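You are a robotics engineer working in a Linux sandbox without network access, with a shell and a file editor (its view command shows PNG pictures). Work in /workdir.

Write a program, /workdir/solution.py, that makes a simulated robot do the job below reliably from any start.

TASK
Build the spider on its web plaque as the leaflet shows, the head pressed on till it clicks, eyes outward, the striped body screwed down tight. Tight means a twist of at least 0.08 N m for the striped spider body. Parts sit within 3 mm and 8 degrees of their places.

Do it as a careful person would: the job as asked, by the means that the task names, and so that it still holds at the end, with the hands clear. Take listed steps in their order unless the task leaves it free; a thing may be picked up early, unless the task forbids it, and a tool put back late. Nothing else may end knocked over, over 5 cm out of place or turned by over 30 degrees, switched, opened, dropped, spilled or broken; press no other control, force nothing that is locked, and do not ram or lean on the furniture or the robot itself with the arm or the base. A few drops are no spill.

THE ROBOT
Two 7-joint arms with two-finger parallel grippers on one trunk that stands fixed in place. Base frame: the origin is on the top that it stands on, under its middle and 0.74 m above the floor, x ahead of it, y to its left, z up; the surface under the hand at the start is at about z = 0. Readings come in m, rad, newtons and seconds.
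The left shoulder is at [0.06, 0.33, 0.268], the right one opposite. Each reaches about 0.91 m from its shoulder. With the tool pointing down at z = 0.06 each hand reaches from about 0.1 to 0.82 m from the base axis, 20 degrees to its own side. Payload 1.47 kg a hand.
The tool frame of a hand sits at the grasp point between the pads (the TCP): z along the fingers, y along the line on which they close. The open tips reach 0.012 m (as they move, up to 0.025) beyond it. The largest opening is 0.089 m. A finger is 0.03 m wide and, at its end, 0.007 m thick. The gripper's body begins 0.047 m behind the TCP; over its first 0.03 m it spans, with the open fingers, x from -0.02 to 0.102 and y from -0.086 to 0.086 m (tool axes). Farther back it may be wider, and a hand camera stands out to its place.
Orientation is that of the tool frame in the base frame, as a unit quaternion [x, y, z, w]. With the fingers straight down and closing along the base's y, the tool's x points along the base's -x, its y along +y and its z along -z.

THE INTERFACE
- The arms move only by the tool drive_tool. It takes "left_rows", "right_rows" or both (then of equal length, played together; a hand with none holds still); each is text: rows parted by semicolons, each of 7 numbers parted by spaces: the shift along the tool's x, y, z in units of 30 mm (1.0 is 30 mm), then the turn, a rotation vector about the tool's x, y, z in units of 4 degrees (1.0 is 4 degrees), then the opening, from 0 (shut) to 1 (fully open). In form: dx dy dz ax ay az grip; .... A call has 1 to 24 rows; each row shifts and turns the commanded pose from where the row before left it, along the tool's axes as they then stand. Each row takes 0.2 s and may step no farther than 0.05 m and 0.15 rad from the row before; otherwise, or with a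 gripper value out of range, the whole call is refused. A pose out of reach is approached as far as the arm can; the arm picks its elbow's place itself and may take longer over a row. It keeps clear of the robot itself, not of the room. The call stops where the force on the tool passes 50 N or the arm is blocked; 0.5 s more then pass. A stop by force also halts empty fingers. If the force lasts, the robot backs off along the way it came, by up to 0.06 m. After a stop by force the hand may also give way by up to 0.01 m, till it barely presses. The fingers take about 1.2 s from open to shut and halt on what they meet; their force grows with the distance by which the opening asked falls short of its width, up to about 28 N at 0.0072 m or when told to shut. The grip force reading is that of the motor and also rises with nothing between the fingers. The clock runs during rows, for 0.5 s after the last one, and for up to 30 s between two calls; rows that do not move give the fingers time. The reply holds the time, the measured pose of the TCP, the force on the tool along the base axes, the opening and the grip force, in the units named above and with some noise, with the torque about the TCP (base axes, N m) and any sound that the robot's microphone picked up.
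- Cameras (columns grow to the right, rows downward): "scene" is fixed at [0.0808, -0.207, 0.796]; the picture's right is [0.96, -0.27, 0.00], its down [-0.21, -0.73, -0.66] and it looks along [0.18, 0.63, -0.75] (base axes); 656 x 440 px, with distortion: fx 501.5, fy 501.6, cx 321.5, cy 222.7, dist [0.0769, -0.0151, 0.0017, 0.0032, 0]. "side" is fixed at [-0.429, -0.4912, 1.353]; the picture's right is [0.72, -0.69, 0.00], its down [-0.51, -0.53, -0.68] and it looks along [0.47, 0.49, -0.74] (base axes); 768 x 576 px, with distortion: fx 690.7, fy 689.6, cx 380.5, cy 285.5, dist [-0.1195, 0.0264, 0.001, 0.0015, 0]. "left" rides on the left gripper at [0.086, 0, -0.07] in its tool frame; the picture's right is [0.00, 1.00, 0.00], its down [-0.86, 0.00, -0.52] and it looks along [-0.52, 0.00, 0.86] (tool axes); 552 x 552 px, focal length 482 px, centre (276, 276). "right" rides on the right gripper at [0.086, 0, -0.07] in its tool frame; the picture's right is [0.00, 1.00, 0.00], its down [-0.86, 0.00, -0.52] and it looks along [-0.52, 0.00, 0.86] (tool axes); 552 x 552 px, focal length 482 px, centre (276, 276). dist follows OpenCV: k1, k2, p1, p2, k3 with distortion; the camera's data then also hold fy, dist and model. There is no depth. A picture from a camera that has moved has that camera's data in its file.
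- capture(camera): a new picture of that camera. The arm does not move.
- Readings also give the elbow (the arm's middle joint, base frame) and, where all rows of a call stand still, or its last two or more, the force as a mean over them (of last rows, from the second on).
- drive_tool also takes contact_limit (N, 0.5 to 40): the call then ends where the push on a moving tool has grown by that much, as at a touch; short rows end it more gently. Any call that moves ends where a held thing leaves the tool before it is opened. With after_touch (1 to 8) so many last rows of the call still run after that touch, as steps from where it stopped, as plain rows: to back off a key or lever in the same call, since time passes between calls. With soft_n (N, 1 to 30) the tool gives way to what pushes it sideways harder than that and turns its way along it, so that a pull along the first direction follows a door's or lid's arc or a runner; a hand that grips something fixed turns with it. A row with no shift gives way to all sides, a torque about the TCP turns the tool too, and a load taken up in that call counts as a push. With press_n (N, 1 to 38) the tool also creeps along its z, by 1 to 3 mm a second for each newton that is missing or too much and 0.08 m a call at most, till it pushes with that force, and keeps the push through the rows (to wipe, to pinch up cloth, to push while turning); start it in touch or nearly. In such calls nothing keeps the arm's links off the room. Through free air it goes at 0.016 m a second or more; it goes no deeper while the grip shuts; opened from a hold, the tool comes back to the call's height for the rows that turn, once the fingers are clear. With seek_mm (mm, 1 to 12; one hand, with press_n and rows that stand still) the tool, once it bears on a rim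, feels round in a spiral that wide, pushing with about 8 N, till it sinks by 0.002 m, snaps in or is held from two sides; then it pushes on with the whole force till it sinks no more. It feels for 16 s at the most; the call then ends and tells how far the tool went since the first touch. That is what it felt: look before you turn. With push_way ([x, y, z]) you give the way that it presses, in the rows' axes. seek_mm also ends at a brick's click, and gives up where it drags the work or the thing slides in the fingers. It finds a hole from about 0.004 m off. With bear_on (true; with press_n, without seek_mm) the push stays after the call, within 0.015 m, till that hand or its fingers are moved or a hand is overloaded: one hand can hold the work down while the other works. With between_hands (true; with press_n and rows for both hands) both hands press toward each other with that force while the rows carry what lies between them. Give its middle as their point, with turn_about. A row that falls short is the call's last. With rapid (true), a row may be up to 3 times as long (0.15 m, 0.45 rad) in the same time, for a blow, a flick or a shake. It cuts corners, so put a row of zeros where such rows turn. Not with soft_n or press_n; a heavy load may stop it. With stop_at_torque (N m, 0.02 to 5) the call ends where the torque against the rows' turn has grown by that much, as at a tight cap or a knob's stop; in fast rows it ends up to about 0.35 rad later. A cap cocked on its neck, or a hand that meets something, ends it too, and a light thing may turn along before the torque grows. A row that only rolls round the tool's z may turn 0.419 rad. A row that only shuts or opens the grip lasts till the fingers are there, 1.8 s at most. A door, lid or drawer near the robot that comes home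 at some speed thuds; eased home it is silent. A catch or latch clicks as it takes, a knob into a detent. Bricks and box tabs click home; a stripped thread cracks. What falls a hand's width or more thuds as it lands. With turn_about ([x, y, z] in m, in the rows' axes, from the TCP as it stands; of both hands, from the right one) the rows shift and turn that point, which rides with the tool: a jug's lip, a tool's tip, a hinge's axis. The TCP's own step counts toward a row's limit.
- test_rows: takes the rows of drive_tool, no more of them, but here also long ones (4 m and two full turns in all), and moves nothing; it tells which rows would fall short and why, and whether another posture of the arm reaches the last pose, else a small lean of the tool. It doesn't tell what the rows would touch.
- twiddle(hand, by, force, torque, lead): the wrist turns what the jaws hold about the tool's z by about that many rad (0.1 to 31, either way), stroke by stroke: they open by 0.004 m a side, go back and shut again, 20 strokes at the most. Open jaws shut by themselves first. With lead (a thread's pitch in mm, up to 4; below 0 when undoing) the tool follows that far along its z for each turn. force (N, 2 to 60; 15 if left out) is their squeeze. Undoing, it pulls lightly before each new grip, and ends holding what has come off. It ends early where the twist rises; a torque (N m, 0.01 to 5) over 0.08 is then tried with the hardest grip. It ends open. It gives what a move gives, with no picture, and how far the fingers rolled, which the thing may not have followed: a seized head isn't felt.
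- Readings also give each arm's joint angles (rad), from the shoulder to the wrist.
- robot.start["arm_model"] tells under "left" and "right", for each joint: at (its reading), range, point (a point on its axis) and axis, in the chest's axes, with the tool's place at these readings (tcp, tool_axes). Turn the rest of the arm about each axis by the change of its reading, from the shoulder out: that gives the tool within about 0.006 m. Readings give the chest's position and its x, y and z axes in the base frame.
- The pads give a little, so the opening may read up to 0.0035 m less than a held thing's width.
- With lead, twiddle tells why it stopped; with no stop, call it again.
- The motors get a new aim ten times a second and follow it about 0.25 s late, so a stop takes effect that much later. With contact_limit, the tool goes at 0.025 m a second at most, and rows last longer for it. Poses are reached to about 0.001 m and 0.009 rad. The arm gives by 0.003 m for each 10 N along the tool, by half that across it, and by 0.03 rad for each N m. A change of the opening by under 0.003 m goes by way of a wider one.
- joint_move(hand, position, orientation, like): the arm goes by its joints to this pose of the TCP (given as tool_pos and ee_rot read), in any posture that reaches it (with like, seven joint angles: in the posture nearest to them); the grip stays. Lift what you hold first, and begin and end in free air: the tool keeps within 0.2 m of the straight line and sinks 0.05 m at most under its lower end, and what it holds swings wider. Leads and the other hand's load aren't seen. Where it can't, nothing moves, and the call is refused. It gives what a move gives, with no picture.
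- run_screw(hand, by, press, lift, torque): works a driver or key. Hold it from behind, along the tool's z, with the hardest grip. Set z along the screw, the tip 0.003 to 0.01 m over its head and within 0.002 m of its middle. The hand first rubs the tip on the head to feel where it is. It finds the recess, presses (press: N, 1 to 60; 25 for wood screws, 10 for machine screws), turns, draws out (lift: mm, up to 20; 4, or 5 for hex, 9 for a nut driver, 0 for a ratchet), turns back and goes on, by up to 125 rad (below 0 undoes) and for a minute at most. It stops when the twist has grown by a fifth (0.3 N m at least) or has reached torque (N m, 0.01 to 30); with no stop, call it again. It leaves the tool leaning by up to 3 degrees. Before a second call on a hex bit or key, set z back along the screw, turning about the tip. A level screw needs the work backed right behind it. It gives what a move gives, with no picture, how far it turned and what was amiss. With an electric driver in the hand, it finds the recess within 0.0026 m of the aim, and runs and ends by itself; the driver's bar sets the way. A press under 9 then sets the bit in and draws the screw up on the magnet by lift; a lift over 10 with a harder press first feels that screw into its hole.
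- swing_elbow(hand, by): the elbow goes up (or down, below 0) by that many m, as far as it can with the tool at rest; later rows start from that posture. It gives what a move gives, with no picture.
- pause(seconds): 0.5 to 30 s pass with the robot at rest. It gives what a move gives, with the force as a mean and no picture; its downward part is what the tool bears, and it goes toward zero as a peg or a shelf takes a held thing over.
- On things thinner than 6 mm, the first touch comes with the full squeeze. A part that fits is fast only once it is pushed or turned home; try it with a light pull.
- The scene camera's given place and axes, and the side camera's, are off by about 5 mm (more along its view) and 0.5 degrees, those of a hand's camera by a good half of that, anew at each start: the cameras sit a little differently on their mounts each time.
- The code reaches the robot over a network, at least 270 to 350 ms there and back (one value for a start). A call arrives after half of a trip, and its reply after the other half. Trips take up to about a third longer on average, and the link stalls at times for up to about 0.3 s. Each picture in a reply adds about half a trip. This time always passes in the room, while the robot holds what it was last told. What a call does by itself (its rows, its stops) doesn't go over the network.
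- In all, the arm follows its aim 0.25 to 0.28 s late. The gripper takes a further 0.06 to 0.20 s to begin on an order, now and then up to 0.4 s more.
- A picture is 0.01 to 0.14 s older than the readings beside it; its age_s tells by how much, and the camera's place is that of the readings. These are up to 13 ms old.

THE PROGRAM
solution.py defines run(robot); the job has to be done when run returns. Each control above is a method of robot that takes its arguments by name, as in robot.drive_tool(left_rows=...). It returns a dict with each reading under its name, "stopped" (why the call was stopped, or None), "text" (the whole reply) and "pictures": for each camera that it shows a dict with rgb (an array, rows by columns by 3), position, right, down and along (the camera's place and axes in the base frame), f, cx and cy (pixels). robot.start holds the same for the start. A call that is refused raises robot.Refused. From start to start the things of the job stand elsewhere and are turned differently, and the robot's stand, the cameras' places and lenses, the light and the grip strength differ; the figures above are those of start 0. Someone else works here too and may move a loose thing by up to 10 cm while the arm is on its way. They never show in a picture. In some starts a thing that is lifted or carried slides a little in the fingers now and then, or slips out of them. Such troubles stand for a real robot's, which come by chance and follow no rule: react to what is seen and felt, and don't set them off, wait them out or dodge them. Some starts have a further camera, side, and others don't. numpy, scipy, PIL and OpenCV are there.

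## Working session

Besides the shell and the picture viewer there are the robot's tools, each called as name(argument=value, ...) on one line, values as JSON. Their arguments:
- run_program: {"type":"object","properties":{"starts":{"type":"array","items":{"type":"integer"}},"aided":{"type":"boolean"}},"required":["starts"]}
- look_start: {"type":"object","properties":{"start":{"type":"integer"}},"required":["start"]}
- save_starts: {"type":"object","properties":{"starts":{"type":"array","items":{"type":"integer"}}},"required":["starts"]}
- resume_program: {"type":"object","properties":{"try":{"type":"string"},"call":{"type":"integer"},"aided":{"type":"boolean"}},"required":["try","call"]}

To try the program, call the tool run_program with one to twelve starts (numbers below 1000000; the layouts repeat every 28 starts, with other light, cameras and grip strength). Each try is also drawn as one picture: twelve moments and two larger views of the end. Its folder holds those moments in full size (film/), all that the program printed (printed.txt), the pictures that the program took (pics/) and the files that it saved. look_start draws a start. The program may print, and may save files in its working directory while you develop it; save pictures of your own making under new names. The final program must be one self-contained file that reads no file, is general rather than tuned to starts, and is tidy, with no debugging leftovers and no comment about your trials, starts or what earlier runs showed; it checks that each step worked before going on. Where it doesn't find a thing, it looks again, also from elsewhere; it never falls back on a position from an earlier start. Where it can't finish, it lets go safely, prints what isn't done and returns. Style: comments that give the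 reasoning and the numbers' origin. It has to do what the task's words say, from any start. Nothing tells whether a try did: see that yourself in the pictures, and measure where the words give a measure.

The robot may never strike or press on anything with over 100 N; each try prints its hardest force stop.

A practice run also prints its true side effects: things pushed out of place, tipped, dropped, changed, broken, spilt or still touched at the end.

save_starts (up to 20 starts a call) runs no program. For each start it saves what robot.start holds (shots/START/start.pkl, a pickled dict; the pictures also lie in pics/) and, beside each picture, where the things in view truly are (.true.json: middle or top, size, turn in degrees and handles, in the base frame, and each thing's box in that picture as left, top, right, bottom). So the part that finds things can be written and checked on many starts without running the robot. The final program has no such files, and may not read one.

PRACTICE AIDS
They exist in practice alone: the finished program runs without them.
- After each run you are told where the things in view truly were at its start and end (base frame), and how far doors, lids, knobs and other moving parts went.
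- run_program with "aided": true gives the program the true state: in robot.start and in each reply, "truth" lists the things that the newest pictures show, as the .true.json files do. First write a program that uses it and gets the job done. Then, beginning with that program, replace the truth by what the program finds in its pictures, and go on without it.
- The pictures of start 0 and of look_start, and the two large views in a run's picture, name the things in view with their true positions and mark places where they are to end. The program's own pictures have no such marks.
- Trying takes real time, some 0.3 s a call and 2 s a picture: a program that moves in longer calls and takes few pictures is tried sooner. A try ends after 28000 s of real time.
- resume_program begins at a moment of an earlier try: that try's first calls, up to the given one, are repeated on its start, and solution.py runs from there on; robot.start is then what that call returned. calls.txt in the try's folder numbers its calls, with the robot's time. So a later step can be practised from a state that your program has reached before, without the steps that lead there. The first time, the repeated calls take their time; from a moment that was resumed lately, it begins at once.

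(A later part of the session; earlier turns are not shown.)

```bash
cd /workdir && cat src/20_arm.py src/30_fit.py
```

```text
# ---------------------------------------------------------------------------------------------------------------
# Moving an arm
# ---------------------------------------------------------------------------------------------------------------

FULL_GAP = 0.089
ROW_SHIFT, ROW_TURN = 0.03, 4 * DEG
# The hand camera as given: it looks 31 degrees off the fingers.  Its x is the picture's right, its z the view.
CAMERA_MOUNT = shift(0.086, 0, -0.07) @ spin(y=-np.arctan2(0.517, 0.856)) @ spin(z=np.pi / 2)


class Arm:
    """One arm: plans its way round the room by joint moves, and makes short straight moves by rows."""

    def __init__(self, robot, hand, room):
        self.robot, self.hand, self.room = robot, hand, room
        self.chain = Chain(hand)
        self.other = None                 # the other Arm
        self.reading = robot.start
        self.bias = np.zeros(3)           # where the hand camera's data put the tool, less where its reading does
        self.aim = self.tool              # rows go on from the commanded pose, which may be some mm off the measured
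        self.opening = 1.0
        self.load = np.zeros((0, 4))      # what it holds, as spheres in the tool frame
        self.random = np.random.default_rng(0)

    def read(self, name):
        return self.reading[f"{self.hand}_{name}"]

    @property
    def q(self):
        return np.array(self.read("joint angles"))

    @property
    def tool(self):
        return pose(self.read("tool_pos") + self.bias, Rotation.from_quat(self.read("ee_rot")).as_rotvec())

    def anchor(self, seen):
        """Take the tool to be where the latest picture has it: the two differ by about 1 mm, as the posture has it."""
        change = seen[:3, 3] - self.tool[:3, 3]
        self.bias = self.bias + change
        self.aim = shift(*change) @ self.aim

    @property
    def gap(self):
        return self.read("finger_gap")

    @property
    def force(self):
        return np.array(self.read("force"))

    def slack(self, q, gap=None, margin=10 * MM, things=None, load=None, floor=0.0):
        """For each posture, how much clearance is left over; below zero it comes too near to something.

        The hand needs `margin`.  The links need 15 mm from the room, as their shapes are only known to about 10 mm.
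        """
        q = np.atleast_2d(q)
        if len(q) > 300:
            return np.concatenate([self.slack(q[i:i + 300], gap, margin, things, load, floor)
                                   for i in range(0, len(q), 300)])
        things = self.room.things if things is None else things
        in_hand = np.vstack([hand_spheres(self.gap if gap is None else gap), self.load if load is None else load])
        centres, radii, link = self.chain.spheres(q, in_hand)

        def of(*links):
            chosen = np.isin(link, links)
            return centres[:, chosen], radii[chosen]

        theirs, their_radii, _ = self.other.chain.spheres(self.other.q, hand_spheres(self.other.gap))
        robot = np.vstack([self.room.mast, np.c_[theirs[0], their_radii]])
        left = [self.room.distance(*of(7), floor) - margin, self.room.distance(*of(6), 0.07) - max(margin, 8 * MM),
                self.room.distance(*of(2, 3, 4, 5), 0.07) - 15 * MM,
                nearest(*of(2, 3, 4, 5, 6, 7), robot[:, :3], robot[:, 3]) - 15 * MM,
                nearest(*of(4, 5, 6, 7), *of(0, 1)) - 12 * MM, nearest(*of(5, 6, 7), *of(2)) - 12 * MM,
                nearest(*of(7), *of(3, 4)) - 12 * MM, 0.3 * (joint_room(q) - 0.03)]
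        if len(things):
            left.append(nearest(*of(7), things[:, :3], things[:, 3]) - margin)
        return np.min(left, 0)

    def _clear(self, a, b, ends, **how):
        """Whether the straight way in joint space is clear.  Near the way's two ends the hand may be closer to things."""
        way = np.linspace(a, b, int(np.abs(b - a).max() / 0.025) + 2)
        need = np.zeros(len(way))
        for end, spare in ends:
            need = np.minimum(need, spare + 0.03 * np.abs(way - end).max(1))
        coarse = slice(None, None, 6)
        return np.all(self.slack(way[coarse], **how) >= need[coarse]) and np.all(self.slack(way, **how) >= need)

    def route(self, goal, **how):
        """Postures to pass on the way to the goal (two trees grown toward each other), or None."""
        start = self.q
        ends = [(q, min(self.slack(q, **how)[0], 0) - MM) for q in (start, goal)]
        if self._clear(start, goal, ends, **how):
            return [goal]
        trees = [[[start]], [[goal]]]
        for attempt in range(500):
            here, there = trees[attempt % 2], trees[1 - attempt % 2]
            spread = 0.25 + attempt / 200
            sample = start + (goal - start) * self.random.random() + self.random.normal(0, spread, 7)
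            if attempt < 8:               # rising from either end is the likeliest way out
                raised = self.chain.follow(here[0][0], shift(z=0.05 + 0.02 * attempt) @ self.chain.tool(here[0][0]))
                sample = sample if raised is None else raised[-1]
            branch = min(here, key=lambda b: np.linalg.norm(b[-1] - sample))
            step = sample - branch[-1]
            new = branch[-1] + step * min(1, 0.9 / np.linalg.norm(step))
            if self.slack(new, **how)[0] < 0 or not self._clear(branch[-1], new, ends, **how):
                continue
            here.append(branch + [new])
            for twig in sorted(there, key=lambda b: np.linalg.norm(b[-1] - new))[:2]:
                if self._clear(new, twig[-1], ends, **how):
                    way = here[-1] + twig[::-1]
                    return self._shortened(way if attempt % 2 == 0 else way[::-1], ends, **how)
        return None

    def _shortened(self, way, ends, **how):
        out, i = [], 0
        while i < len(way) - 1:
            i = next(j for j in range(len(way) - 1, i, -1) if j == i + 1 or self._clear(way[i], way[j], ends, **how))
            out.append(way[i])
        return out

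    def _pieces(self, a, b):
        """Cut a stretch up till joint_move takes it: the tool may stray 0.2 m from the line and sink 0.05 m."""
        at = np.array([self.chain.tool(q)[:3, 3] for q in np.linspace(a, b, 9)])
        stray = np.linalg.norm(at - np.linspace(at[0], at[-1], 9), axis=1).max()
        if stray < 0.12 and at[:, 2].min() > min(at[0, 2], at[-1, 2]) - 0.03:
            return [b]
        return self._pieces(a, (a + b) / 2) + self._pieces((a + b) / 2, b)

    def travel(self, goal, floor=0.012):
        """Go to a posture by joint moves.  False if there is no clear way or the robot refuses it."""
        way = self.route(goal, margin=15 * MM, floor=floor)
        if way is None:
            return False
        for a, b in zip([self.q] + way, way):
            for q in self._pieces(a, b):
                T = self.chain.tool(q)
                try:
                    self._note(self.robot.joint_move(hand=self.hand, position=T[:3, 3].tolist(), like=q.tolist(),
                                                     orientation=Rotation.from_matrix(T[:3, :3]).as_quat().tolist()),
                               shift(*self.bias) @ T)
                except self.robot.Refused as refusal:
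                    log("refused", refusal, q.round(2), self.slack(q))
                    return False
                if self.reading["stopped"] or gap_between(self.tool, T)[0] > 0.01:
                    log("travel stopped", self.reading["stopped"], gap_between(self.tool, T))
                    return False
                if np.abs(self.q - q).max() > 0.1:
                    log("other posture", self.q, q.round(2))
        return True

    def effort(self, q):
        """Cost of going to each posture: far, cramped and low-elbowed ones cost more."""
        q = np.atleast_2d(q)
        travel = np.linalg.norm((q - self.q) * [1, 1, .7, 1, .7, .7, .25], axis=1)
        straight = 15 * np.clip(0.3 - q[:, 5], 0, 0.4)            # the robot balks at a straight or a flipped wrist
        return travel + straight + 4 * np.maximum(0.3 - joint_room(q), 0) + 0.5 * np.abs(q[:, 4]) + 0.3 * np.abs(q[:, 2])

    def options(self, T, count=3, **how):
        """The best few clear postures at T, unlike each other, with their costs."""
        q = self.chain.postures(shift(*-self.bias) @ T)
        if not len(q):
            return []
        slack = self.slack(q, **how)
        cost = self.effort(q) + 60 * np.maximum(0.015 - slack, 0)
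        out = []
        for i in np.argsort(cost):
            if slack[i] >= 0 and len(out) < count and all(np.abs(q[i] - other).max() > 0.4 for _, other in out):
                out.append((cost[i], q[i]))
        return out

    def go(self, poses, floor=0.012):
        """Go to whichever of these poses is easiest; each comes with a cost of its own.  Returns it, or None."""
        found = [(cost + extra, q, T) for extra, T in poses for cost, q in self.options(T, floor=floor)]
        for _, q, T in sorted(found, key=lambda f: f[0])[:5]:
            if self.travel(q, floor):
                return T
        return None

    def _note(self, reply, aim=None):
        self.reading = reply
        self.aim = self.tool if aim is None or reply["stopped"] else aim
        return reply

    def rows(self, T, step=0.03, turn=0.12):
        D = inverse(self.aim) @ T
        count = int(max(np.linalg.norm(D[:3, 3]) / step, np.linalg.norm(turn_of(D)) / turn, 0.01) - 1e-6) + 1
        count = min(count, 22)
        part = turn_of(D) / count
        return [np.r_[spin(*(part * k))[:3, :3].T @ D[:3, 3] / count / ROW_SHIFT, part / ROW_TURN, self.opening]
                for k in range(count)]

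    def _text(self, rows):
        return {f"{self.hand}_rows": "; ".join(" ".join(f"{v:.5f}" for v in row) for row in rows)}

    def drive(self, rows, aim=None, **how):
        return self._note(self.robot.drive_tool(**self._text(rows), **how), aim)

    def still(self, count=1):
        return [np.r_[np.zeros(6), self.opening]] * count

    def move(self, T, step=0.03, **how):
        """Straight to T.  True if nothing stopped it."""
        return not self.drive(self.rows(T, step), T, **how)["stopped"]

    def reaches(self, T):
        return "fall short" not in self.robot.test_rows(**self._text(self.rows(T)))["text"]

    def settle(self, T, within=0.35 * MM, tries=5):
        """Bring the measured pose onto T.  The joints move in steps of 0.1 degrees, so it can take a few nudges."""
        for attempt in range(tries):
            error = T @ inverse(self.tool)
            miss = T[:3, 3] - self.tool[:3, 3]
            if np.linalg.norm(miss * [1, 1, 0.4]) < within and np.linalg.norm(turn_of(error)) < 0.5 * DEG:
                return True
            gain = 1.0 if attempt == 0 else 0.7
            aim = spin(*(gain * turn_of(error))) @ self.aim
            aim[:3, 3] = self.aim[:3, 3] + gain * miss
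            self.move(aim)
        return False

    def grip(self, gap):
        self.opening = float(np.clip(gap / FULL_GAP, 0, 1))
        return self.drive(self.still(), self.aim)

    def rest(self, seconds=0.5):
        return self._note(self.robot.pause(seconds=seconds), self.aim)


# ---------------------------------------------------------------------------------------------------------------
# Pictures, and fitting known shapes to them
# ---------------------------------------------------------------------------------------------------------------

class Solid:
    """A convex piece of one colour."""

    def __init__(self, corners, colour):
        self.corners, self.colour = np.asarray(corners, float), colour
        self.planes = np.unique(ConvexHull(self.corners).equations.round(7), axis=0)

    def entry(self, eye, rays):
        """How far along each ray it is met; infinite where it is missed."""
        rate = rays @ self.planes[:, :3].T
        reach = -(self.planes[:, :3] @ eye + self.planes[:, 3]) / np.where(np.abs(rate) < 1e-12, 1e-12, rate)
        enter = np.where(rate < 0, reach, -np.inf).max(1)
        leave = np.where(rate >= 0, reach, np.inf).min(1)
        return np.where((enter < leave) & (enter > 0), enter, np.inf)


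def prism(profile, low, high):
    """Corners of an (x, z) profile drawn out along y."""
    return [(x, y, z) for x, z in profile for y in (low, high)]


def circle(x, y, radius, count=24):
    angles = np.arange(count) * 2 * np.pi / count
    return np.c_[x + radius * np.cos(angles), y + radius * np.sin(angles)]


def lathe(profile, count=36):
    """Corners of a (radius, z) profile turned about z."""
    return np.vstack([np.c_[circle(0, 0, r, count), np.full(count, z)] for r, z in profile])


class View:
    """One picture of a hand camera with its pose."""

    def __init__(self, picture, gap, correction=np.eye(4)):
        self.rgb = cv2.GaussianBlur(picture["rgb"].astype(np.float32), (0, 0), 0.6)
        self.focal, self.size = picture["f"], picture["rgb"].shape[0]
        self.centre = np.array([picture["cx"], picture["cy"]]) - 0.5      # pixel centres lie at whole numbers here
        axes = np.c_[picture["right"], picture["down"], picture["along"]]
        self.given = pose(picture["position"], Rotation.from_matrix(axes).as_rotvec())
        self.tool = self.given @ inverse(CAMERA_MOUNT)
        self.gap = gap
        self.correct(correction)

    def correct(self, correction):
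        self.camera = self.given @ correction
        self.eye = self.camera[:3, 3]
        tip, half = fingertip(self.gap), self.gap / 2
        self.free = np.ones((self.size, self.size), np.uint8)
        for side in (-1, 1):
            finger = [(x, side * (half + y), tip + z) for x in (-.016, .016)
                      for y, z in ((-.0003, .001), (.008, .001), (.014, -.012), (.016, -.05), (-.0003, -.05))]
            corners = self.project(apply(self.tool, finger)).astype(np.int32)
            cv2.fillConvexPoly(self.free, cv2.convexHull(corners), 0)

    def project(self, points, camera=None):
        local = apply(inverse(self.camera if camera is None else camera), points)
        return local[..., :2] / np.maximum(local[..., 2:], 1e-3) * self.focal + self.centre

    def rays(self, pixels):
        flat = (np.asarray(pixels, float) - self.centre) / self.focal
        return np.concatenate([flat, np.ones(flat.shape[:-1] + (1,))], -1) @ self.camera[:3, :3].T

    def on_level(self, pixels, z):
        rays = self.rays(pixels)
        return self.eye + rays * (z - self.eye[2]) / np.minimum(rays[..., 2:], -1e-3)

    def shows(self, pixels, border=4):
        """Whether these pixels lie in the picture and not behind the fingers."""
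        inside = np.all((pixels >= border) & (pixels < self.size - border), -1)
        at = np.clip(pixels, 0, self.size - 1).round().astype(int)
        return inside & (self.free[at[..., 1], at[..., 0]] > 0)

    def sample(self, pixels):
        flat = np.clip(pixels, 0, self.size - 1).reshape(-1, 2)
        values = [ndimage.map_coordinates(self.rgb[..., k], flat.T[::-1], order=1) for k in range(3)]
        return np.stack(values, -1).reshape(pixels.shape[:-1] + (3,))

    def across(self, pixels, normals, offsets):
        """Colours along each normal, averaged over 3 px sideways against the grain."""
        line = pixels[:, None] + offsets[None, :, None] * normals[:, None]
        sideways = (normals[:, ::-1] * [1, -1])[:, None]
        return np.mean([self.sample(line + k * sideways) for k in (-1, 0, 1)], 0)


def likeness(rgb, colour):
    """How much like this colour each pixel is.  Only ratios count, so that shadows and exposure matter little."""
    r, g, b = np.moveaxis(np.log(rgb + 6.0), -1, 0)
    return {"dark": lambda: -(r + g + b) / 3, "white": lambda: (g + b) / 2, "green": lambda: g - (2 * r + b) / 3,
            "orange": lambda: r - (g + b) / 2, "purple": lambda: b - g}[colour]()


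def best_offsets(score, offsets, reach):
    """For each row, where its peak lies (near ones are preferred) and how high it is."""
    peaks = (score[:, 1:-1] >= score[:, :-2]) & (score[:, 1:-1] > score[:, 2:]) & (np.abs(offsets[1:-1]) <= reach)
    best = (np.where(peaks, score[:, 1:-1], 0) * np.exp(-0.5 * (offsets[1:-1] / reach) ** 2)).argmax(1) + 1
    rows = np.arange(len(score))
    before, at, after = score[rows, best - 1], score[rows, best], score[rows, best + 1]
    fraction = np.clip(0.5 * (before - after) / np.minimum(before - 2 * at + after, -1e-9), -0.5, 0.5)
    return offsets[best] + fraction * (offsets[1] - offsets[0]), np.where(peaks[rows, best - 1], at, 0)


class Shape:
    """A thing made of convex solids.  It is matched by its outline and by the borders between its colours.

    The pivot is where it is held.  The spheres stand for it where clearances are worked out.
    """

    def __init__(self, solids, pivot, spheres=None):
        self.solids, self.pivot, self.spheres = solids, np.asarray(pivot, float), spheres
        self.corners = np.vstack([s.corners for s in solids])

    def spheres_at(self, T):
        return np.c_[apply(T, self.spheres[:, :3]), self.spheres[:, 3]]

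    def first_hit(self, view, T, pixels):
        """Which solid each pixel shows (-1 for none), and how far off."""
        eye, rays = apply(inverse(T), view.eye), view.rays(pixels) @ T[:3, :3]
        entry = np.array([s.entry(eye, rays) for s in self.solids])
        return np.where(np.isfinite(entry.min(0)), entry.argmin(0), -1), entry.min(0)

    def outline(self, view, T, spacing=3.0):
        """Points of the thing that lie on a visible border, the border's outward normals, and the colours within."""
        points, normals, owner = [], [], []
        for k, solid in enumerate(self.solids):
            flat = view.project(apply(T, solid.corners))
            ring = cv2.convexHull(flat.astype(np.float32), returnPoints=False).ravel()
            ring = np.r_[ring, ring[0]]
            sides = np.diff(flat[ring], axis=0)
            run = np.r_[0, np.cumsum(np.linalg.norm(sides, axis=1))]
            at = np.arange(spacing / 2, run[-1], max(spacing, run[-1] / 150))
            points.append(np.stack([np.interp(at, run, c) for c in solid.corners[ring].T], 1))
            normals.append(unit(sides[np.searchsorted(run, at) - 1][:, ::-1] * [1, -1]))
            owner.append(np.full(len(at), k))
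        points, normals, owner = np.vstack(points), np.vstack(normals), np.concatenate(owner)
        pixels = view.project(apply(T, points))
        colours = np.array([s.colour for s in self.solids] + [""])
        within, beyond = (self.first_hit(view, T, pixels + s * normals)[0] for s in (-0.7, 2.0))
        keep = (colours[within] == colours[owner]) & (colours[beyond] != colours[owner])
        keep &= view.shows(pixels) & view.shows(pixels + 2 * normals)
        return points[keep], normals[keep], colours[owner][keep]

    def match(self, view, T, reach):
        """Outline points, their normals, how far along these the picture's edge lies, and how sure that is."""
        points, normals, colours = self.outline(view, T)
        offsets = np.arange(-reach - 3, reach + 3.01, 0.5)
        rgb = view.across(view.project(apply(T, points)), normals, offsets)
        step = np.zeros(rgb.shape[:2])
        for colour in set(colours):
            like = likeness(rgb[colours == colour], colour)
            step[colours == colour, 4:-4] = like[:, :-8] - like[:, 8:]
        # The steepest change marks the edge; the colours 2 px to either side say whether it can be this thing's.
        slope = np.linalg.norm(ndimage.gaussian_filter1d(rgb, 1.2, axis=1, order=1), axis=2)
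        fits = ndimage.maximum_filter1d(np.clip(step / 0.25, 0, 1), 3, axis=1)
        level = ndimage.gaussian_filter1d(rgb.mean(2), 12, axis=1) + 15
        found, strength = best_offsets(slope / level * fits, offsets, reach)
        return points, normals, found, np.clip(strength / 0.06, 0, 1) * (strength > 0.015)


def moved(T, pivot, change):
    """T shifted and turned about a pivot, in its own axes."""
    return T @ shift(*pivot) @ pose(change[:3], change[3:]) @ shift(*-pivot)


def change_between(A, B, pivot):
    D = shift(*-pivot) @ inverse(A) @ B @ shift(*pivot)
    return np.r_[D[:3, 3], turn_of(D)]


def matches(shape, view, T, reach, blockers=()):
    """shape.match without the points that other things hide.  Gives points, normals, target pixels and weights."""
    points, normals, found, weight = shape.match(view, T, reach)
    pixels = view.project(apply(T, points))
    depth = apply(inverse(view.camera) @ T, points)[:, 2]
    keep = np.ones(len(points), bool)
    for other, place in blockers:
        for s in (-2, 2):
            keep &= other.first_hit(view, place, pixels + s * normals)[1] > depth + 0.03
    return points[keep], normals[keep], (pixels + found[:, None] * normals)[keep], weight[keep]


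def fit(shape, views, T, spread, reaches=(6, 4, 2.5, 2), prior=None, blockers=()):
    """Move T till the shape's marks lie on those in the pictures.

    `spread` tells how far the thing is expected to be from `prior`, along and about its own axes.  Returns the pose
    and the share of the marks that were found within a pixel.
    """
    prior = T if prior is None else prior
    for reach in reaches:
        found = [(view,) + matches(shape, view, T, reach, blockers) for view in views]
        weight = np.concatenate([f[4] for f in found])
        if len(weight) < 12:
            return T, 0.0

        def misses(place):
            return np.concatenate([np.sum((v.project(apply(place, p)) - at) * n, 1) for v, p, n, at, _ in found])

        for _ in range(3):
            miss = misses(T)
            J = np.stack([misses(moved(T, shape.pivot, 1e-5 * e)) - miss for e in np.eye(6)], 1) / 1e-5
            # Neighbouring marks err alike, so each counts as if it were good to 1.5 px only.
            w = weight / (1 + (miss / (0.3 * reach)) ** 2) / 1.5 ** 2
            stiff = 1 / np.square(spread)
            step = np.linalg.solve(J.T @ (J * w[:, None]) + np.diag(stiff),
                                   -J.T @ (w * miss) - stiff * change_between(prior, T, shape.pivot))
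            T = moved(T, shape.pivot, step)
    return T, float(np.mean((np.abs(misses(T)) < 1.0) * np.minimum(2 * weight, 1)))
```

```bash
cd /workdir && cat src/35_parts.py src/40_find.py
```

```text
# ---------------------------------------------------------------------------------------------------------------
# The kit.  Its sizes were measured by fitting these shapes to close pictures of the hand camera.
# ---------------------------------------------------------------------------------------------------------------

KNEE_RADIUS, KNEE_WIDTH = 7.5 * MM, 13 * MM
# The plaque's frame lies under its middle, with x toward the head's peg.
WEB_Z, WEB_RADIUS, HUB_Z, HUB_RADIUS, BOSS_Z, STUD_Z = np.array([8, 94, 20, 32, 30, 40]) * MM
SOCKET_RADIUS, SOCKET_SIDE, HEAD_PEG_X, HEAD_PEG_Z = np.array([24, 8.6, 48, 17]) * MM
# As on the leaflet: the short green legs take the middle sockets, the long orange ones those in front and behind.
SOCKETS = {"short": (78, 114, -78, -114), "long": (42, 150, -42, -150)}


def leg_shape(knee, foot, colour):
    """A bent bar with a round knee.  The frame lies under the peg, with x toward the foot; arguments in mm."""
    hip, bend, knee, half = np.array([0, 16.8]), np.array([8.7, 16.8]), np.array(knee), 3.9

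    def bar(a, b):
        angles = np.arctan2(*(b - a)[::-1]) + np.linspace(-np.pi / 2, np.pi / 2, 7)
        end = half * np.c_[np.cos(angles), np.sin(angles)]
        return np.vstack([b + end, a - end])

    along = unit([foot - knee[0], -knee[1]])
    side = half * np.array([-along[1], along[0]])
    heel = foot + half / along[1]
    toe = foot - half / along[1] + 2.6 * along[0] / along[1]
    shin = [knee + side, knee - side, (heel, 0), (toe, 2.6), (toe + 0.3, 1.3), (toe - 0.7, 0)]
    peg = [(x, z) for x in (-3.8, 3.8) for z in (0, hip[1])]
    solids = [Solid(np.array(prism(p, -4, 4)) * MM, "dark") for p in (peg, bar(hip, bend), bar(bend, knee), shin)]
    solids.append(Solid(prism(circle(*knee * MM, KNEE_RADIUS), -KNEE_WIDTH / 2, KNEE_WIDTH / 2), colour))
    joints = [np.array([x, 0, z]) * MM for x, z in ((0, 3), hip, bend, knee, (foot - 2, 3))]
    spheres = [beads(a, b, 5.3 * MM) for a, b in zip(joints, joints[1:])]
    spheres += [[(knee[0] * MM, y, knee[1] * MM, 8.2 * MM)] for y in (-2.5 * MM, 2.5 * MM)]
    return Shape(solids, joints[3], np.vstack(spheres))


def head_shape():
    """A ball on a flat foot; the eyes look along x."""
    skull = lathe(np.array([(9.6, 0), (13, 4.4), (13.9, 11.3), (13.3, 17.9), (9.8, 23.6), (5.2, 26.2), (.5, 27)]) * MM)
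    cap = lathe([(4.3 * MM * np.sin(a), 4.3 * MM * np.cos(a)) for a in np.linspace(0.25, 1.45, 5)], 16)
    eyes = [apply(shift(10.76 * MM, s * 5.23 * MM, 18.2 * MM) @ spin(z=s * 0.45) @ spin(y=1.15), cap) for s in (-1, 1)]
    return Shape([Solid(skull, "dark")] + [Solid(eye, "white") for eye in eyes], (0, 0, 12.5 * MM),
                 np.array([(0, 0, 13.2, 14.8), (10.8, 5.2, 18.2, 5.5), (10.8, -5.2, 18.2, 5.5)]) * MM)


def body_shape():
    """A ball on a flat foot, dark and orange by turns."""
    rings = np.array([(16.9, 0), (23.9, 7.1), (27.1, 15.4), (27.1, 18.4), (26.9, 24.5), (25.7, 27.4), (24.1, 30.6),
                      (20.7, 35.5), (16, 38.5), (12.8, 40.2), (1, 42)]) * MM
    cuts = (0, 2, 3, 5, 6, 7, 8, 10)
    return Shape([Solid(lathe(rings[a:b + 1]), "orange" if k % 2 else "dark")
                  for k, (a, b) in enumerate(zip(cuts, cuts[1:]))], (0, 0, 20 * MM),
                 np.c_[circle(0, 0, 7, 8), np.full((8, 2), (20.5, 21))] * MM)


SHAPES = {"short": leg_shape((24.1, 29.9), 46.6, "green"), "long": leg_shape((30.1, 34.8), 59.4, "orange"),
          "head": head_shape(), "body": body_shape()}


def socket_seat(degrees):
    return spin(z=degrees * DEG) @ shift(SOCKET_RADIUS, 0, WEB_Z)


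HEAD_SEAT, BODY_SEAT = shift(HEAD_PEG_X, 0, WEB_Z), shift(z=BOSS_Z)


class Web:
    """The plaque, matched by its thin white lines: twelve spokes and three rings that sag between them."""

    pivot = np.array([0, 0, WEB_Z])

    def __init__(self):
        self.hub = Shape([Solid(lathe([(r, WEB_Z), (r, z)]), "grey") for r, z in
                          ((HUB_RADIUS + MM, HUB_Z), (13 * MM, BOSS_Z), (5 * MM, STUD_Z))], self.pivot)
        points, ahead = [], []
        for k in range(12):
            spoke = np.array([np.cos((15 + 30 * k) * DEG), np.sin((15 + 30 * k) * DEG), 0])
            for r in np.array([39, 43, 47, 58, 62, 66, 76, 80, 84]) * MM:        # between the crossings
                points.append(r * spoke)
                ahead.append((r + 0.1 * MM) * spoke)
            for r in np.array([52.8, 70.4, 88.0]) * MM:
                for t in np.linspace(-10, 10, 7) * DEG:
                    for out, u in ((points, t), (ahead, t + 0.001)):
                        out.append(apply(spin(z=30 * k * DEG + u), [r * (1 - 0.158 * np.cos(6 * u)), 0, 0]))
        self.points, self.ahead = np.array(points) + self.pivot, np.array(ahead) + self.pivot

    def match(self, view, T, reach):
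        pixels = view.project(apply(T, self.points))
        normals = unit((view.project(apply(T, self.ahead)) - pixels)[:, ::-1] * [1, -1])
        keep = view.shows(pixels, 8) & (self.hub.first_hit(view, T, pixels)[0] < 0)
        offsets = np.arange(-reach - 5, reach + 5.01, 0.5)
        green = view.across(pixels[keep], normals[keep], offsets)[..., 1]
        green = ndimage.gaussian_filter1d(green, 2.0, axis=1)
        # A line is brighter than the ground 3.5 px to both of its sides.
        ridge = np.log(green + 8) - np.log(np.maximum(np.roll(green, 7, 1), np.roll(green, -7, 1)) + 8)
        bulge = -np.gradient(np.gradient(ndimage.gaussian_filter1d(green, 2.0, axis=1), axis=1), axis=1)
        found, _ = best_offsets(np.maximum(bulge, 0) * (ndimage.maximum_filter1d(ridge, 5, axis=1) > 0.08), offsets, reach)
        strength = ridge[np.arange(len(found)), np.round((found - offsets[0]) * 2).astype(int)]
        return self.points[keep], normals[keep], found, np.clip(strength / 0.2, 0, 1) * (strength > 0.08)


WEB = Web()


def calibrate(views, plaque):
    """The camera's true place on its mount and the plaque's pose, from views of the web from several sides."""
    def unpack(x):
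        return pose(x[:3], x[3:6]), upright(x[6], x[7], 0, x[8])

    x = np.r_[np.zeros(6), plaque[:2, 3], heading(plaque)]
    # In each picture the web is first found on its own, wherever the faulty mount makes it seem to lie.
    seeming = [fit(WEB, [view], plaque, [.006] * 3 + [.02, .02, .05], (14, 9, 5, 3))[0] for view in views]
    for _ in range(2):
        found = [matches(WEB, view, T, 2.5) for view, T in zip(views, seeming)]

        def misses(x):
            correction, T = unpack(x)
            return np.concatenate([np.sqrt(w) * np.sum((view.project(apply(T, p), view.given @ correction) - at) * n, 1)
                                   for view, (p, n, at, w) in zip(views, found)] + [x[:3] / 0.005, x[3:6] / 0.005])

        result = least_squares(misses, x, loss="soft_l1", f_scale=0.5, x_scale=1e-3, max_nfev=30)
        x = result.x
        correction, plaque = unpack(x)
        for view in views:
            view.correct(correction)
        seeming = [plaque] * len(views)
    return correction, plaque, float(np.median(np.abs(result.fun)))


# ---------------------------------------------------------------------------------------------------------------
# Finding things in a picture
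# ---------------------------------------------------------------------------------------------------------------

def from_above(view, centre, half, step, z):
    """The level z round this centre as if seen from above: colours, where they are seen, and each cell's place."""
    ticks = np.arange(-half, half + step / 2, step)
    x, y = np.meshgrid(centre[0] + ticks, centre[1] + ticks)
    places = np.stack([x, y, np.full_like(x, z)], -1)
    pixels = view.project(places)
    return cv2.remap(view.rgb, pixels.astype(np.float32), None, cv2.INTER_LINEAR), view.shows(pixels), places


def plaque_direction(view, plaque):
    """The web repeats every 30 degrees.  Of the twelve ways, take the one that has dark sockets and a grey peg."""
    square = np.array([(x, y, HUB_Z - WEB_Z) for x in (-.003, 0, .003) for y in (-.003, 0, .003)])
    sockets = np.vstack([apply(socket_seat(a), square) for a in SOCKETS["short"] + SOCKETS["long"]])
    between = np.vstack([apply(socket_seat(a), square * [1, .4, 1]) for a in (-20, 0, 20, 60, 96, 132, 180, -132, -96, -60)])
    peg = square * [.5, .5, 0] + [HEAD_PEG_X, 0, HEAD_PEG_Z - MM]
    ways, scores = [plaque @ spin(z=30 * k * DEG) for k in range(12)], []
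    for T in ways:
        dark, top, grey = (view.sample(view.project(apply(T, p))) for p in (sockets, between, peg))
        scores.append((likeness(dark, "dark").mean() - likeness(top, "dark").mean(), -likeness(grey, "purple").mean()))
    total = np.sum((scores - np.mean(scores, 0)) / (np.std(scores, 0) + 0.01), 1)
    return ways[total.argmax()]


def find_plaque(view, blockers=()):
    """The plaque's pose, wherever it lies in this view, and the share of the web that fits; or None and 0."""
    rgb, seen, places = from_above(view, view.on_level(view.centre, WEB_Z), 0.40, 4 * MM, WEB_Z)
    purple = np.where(seen, np.where(likeness(rgb, "purple") > 0.15, 1, -1), 0).astype(np.float32)
    radius = np.hypot(*np.mgrid[-28:29, -28:29]) * 4 * MM
    disc = ((radius > HUB_RADIUS) & (radius < WEB_RADIUS - 6 * MM)) * 1.0 - (radius > WEB_RADIUS + 4 * MM) * (radius < .112)
    score = cv2.filter2D(purple + seen * 0.5, -1, (disc - 1.0 * (radius < HUB_RADIUS - 6 * MM)).astype(np.float32))
    best = (None, 0.0)
    for _ in range(3):
        peak = np.unravel_index(score.argmax(), score.shape)
        if score[peak] < 0.25 * np.sum(disc > 0):
            break
        score[np.linalg.norm(places - places[peak], axis=2) < 0.05] = 0
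        # Slide and turn the web over the thin bright lines there.
        rgb, seen, _ = from_above(view, places[peak], 0.115, MM, WEB_Z)
        green = np.log(rgb[..., 1] + 8)
        lines = np.minimum(cv2.morphologyEx(green, cv2.MORPH_TOPHAT, np.ones((5, 5))), 0.4) * seen
        lines = cv2.GaussianBlur(lines, (0, 0), 1.3)
        turns = np.arange(0, 30, 1.5) * DEG
        cells = [np.round(apply(spin(z=a), WEB.points)[:, :2] / MM).astype(int) + 115 for a in turns]
        votes = np.array([sum(lines[j - 24:j + 25, i - 24:i + 25] for i, j in c) for c in cells])
        a, j, i = np.unravel_index(votes.argmax(), votes.shape)
        T = upright(*(places[peak][:2] + (np.array([i, j]) - 24) * MM), 0, turns[a])
        T, share = fit(WEB, [view], T, [.004, .004, .006, .01, .01, .05], (6, 4, 2.5), blockers=blockers)
        if share > best[1]:
            best = (T, share)
        if share > 0.7:
            break
    return (plaque_direction(view, best[0]), best[1]) if best[1] > 0.55 else (None, 0.0)


def scale_at(view, point):
    """Pixels to the metre at this point."""
    return view.focal / max(apply(inverse(view.camera), point)[2], 0.05)


def knee_spots(view, colour):
    """Middles of the patches of this knee's colour.  The wood is the measure: it fills most of any picture."""
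    like = likeness(view.rgb, colour)
    wood = (likeness(view.rgb, "orange") > 0.2) & (view.free > 0)
    mask = (like > np.median(like[wood] if wood.any() else like) + {"orange": 0.33, "green": 0.22}[colour]) & (view.free > 0)
    count, _, stats, middles = cv2.connectedComponentsWithStats(cv2.morphologyEx(mask.astype(np.uint8), cv2.MORPH_OPEN, np.ones((3, 3))))
    spots = []
    for (_, _, width, height, area), middle in zip(stats[1:], middles[1:]):
        size = 2 * KNEE_RADIUS * scale_at(view, view.on_level(middle, 0.03))
        if area > 0.2 * size ** 2 and max(width, height) < 2.2 * size:
            spots.append(middle)
    return spots


def ball_spots(view, radius, height):
    """Places where something round of this size is darker than all that surrounds it, the best first."""
    rgb, seen, places = from_above(view, view.on_level(view.centre, height), 0.32, 2 * MM, height)
    bright = cv2.GaussianBlur(np.log(rgb[..., 1] + 6), (0, 0), 1.0)
    cells = radius / (2 * MM)

    def ring(r):
        return np.array([np.roll(bright, (j, i), (0, 1)) for i, j in np.round(circle(0, 0, r, 12)).astype(int)])

    within = np.sort(np.vstack([ring(0.35 * cells), ring(0.7 * cells)]), 0)[14]
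    score = (np.sort(ring(1.3 * cells + 2), 0)[2] - within) * ndimage.minimum_filter(seen, int(cells))
    score = cv2.GaussianBlur(score, (0, 0), 0.25 * cells)
    peaks = np.argwhere((score == ndimage.maximum_filter(score, int(2 * cells))) & (score > 0.12))
    return [places[j, i] for j, i in sorted(peaks, key=lambda p: -score[tuple(p)])[:4]]


def limb_map(view, near):
    """How much each pixel looks like a leg's bar: narrow, and darker and greyer than what lies beside it."""
    r, _, b = np.moveaxis(np.log(view.rgb + 6), -1, 0)
    width = int(16 * MM * scale_at(view, near)) | 1
    dents = cv2.morphologyEx(np.maximum(r, b) + 0.7 * np.abs(r - b), cv2.MORPH_BLACKHAT, np.ones((width, width)))
    return cv2.GaussianBlur(np.minimum(dents, 0.7), (0, 0), width / 10)


def likely_turns(kind, views, centre, turns, count):
    """The best few of these rotation matrices for a part whose pivot is at this centre, unlike each other."""
    shape, score = SHAPES[kind], np.zeros(len(turns))
    marks = shape.spheres[1:, :3] if kind == "head" else shape.spheres[:-2, :3]
    marks = marks[np.linalg.norm(marks - shape.pivot, axis=1) > 10 * MM] - shape.pivot
    for view in views:
        if kind == "head":                # the eyes: bright but greyer than the wood
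            look = likeness(view.rgb, "white") - likeness(view.rgb, "orange")
            points = centre + 1.15 * marks @ turns.transpose(0, 2, 1)
            facing = np.sum(unit(points - centre) * unit(view.eye - centre), -1) > -0.35
        else:
            look, points, facing = limb_map(view, centre), centre + marks @ turns.transpose(0, 2, 1), True
        pixels = view.project(points)
        values = ndimage.map_coordinates(look, [pixels[..., 1], pixels[..., 0]], order=1, mode="nearest")
        usable = view.shows(pixels) & facing
        score += np.where(usable, values, values[usable].mean() if usable.any() else 0).mean(1)
    chosen = []
    for i in np.argsort(-score):
        if all(np.trace(turns[i].T @ turns[j]) < 1 + 2 * np.cos(25 * DEG) for j in chosen):
            chosen.append(i)
        if len(chosen) == count:
            break
    return turns[chosen]


def placed_at(kind, centre, R):
    T = np.eye(4)
    T[:3, :3], T[:3, 3] = R, centre - R @ SHAPES[kind].pivot
    return T


# How far a standing part may be from a first guess.  A leg may have one end or both on a holder's 4 mm plate.
STANDING = {"short": [.005, .005, .003, .01, .06, .15], "long": [.005, .005, .003, .01, .06, .15],
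            "head": [.005, .005, .003, .01, .01, .2], "body": [.008, .008, .003, .01, .01, .001]}


def fit_standing(kind, views, centre, blockers=()):
    """Poses of a part that stands with its pivot near this centre, each with its share of outline; the best first."""
    turns = about(2, np.arange(0, 360, 4) * DEG)
    if kind == "body":
        guesses = turns[:1]
    elif kind == "head":
        guesses = likely_turns(kind, views, centre, turns, 2)
    else:                                 # from above, a leg looks much the same either way round
        best = likely_turns(kind, views, centre, turns, 1)[0]
        guesses = [best, best @ turns[45]]
    first = float(np.clip(4 * MM * scale_at(views[-1], centre), 5, 12))
    found = [fit(SHAPES[kind], views, placed_at(kind, centre, R), STANDING[kind], (first, first * 0.6, 3, 2), blockers=blockers)
             for R in guesses]
    return sorted(found, key=lambda f: -f[1])


def spots_of(kind, view):
    """Where parts of this kind may stand in this view, as places of their pivots."""
    height = SHAPES[kind].pivot[2]
    if kind in SOCKETS:
        return [view.on_level(spot, height) for spot in knee_spots(view, SHAPES[kind].solids[-1].colour)]
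    return ball_spots(view, {"head": 14 * MM, "body": 27 * MM}[kind], height)
```

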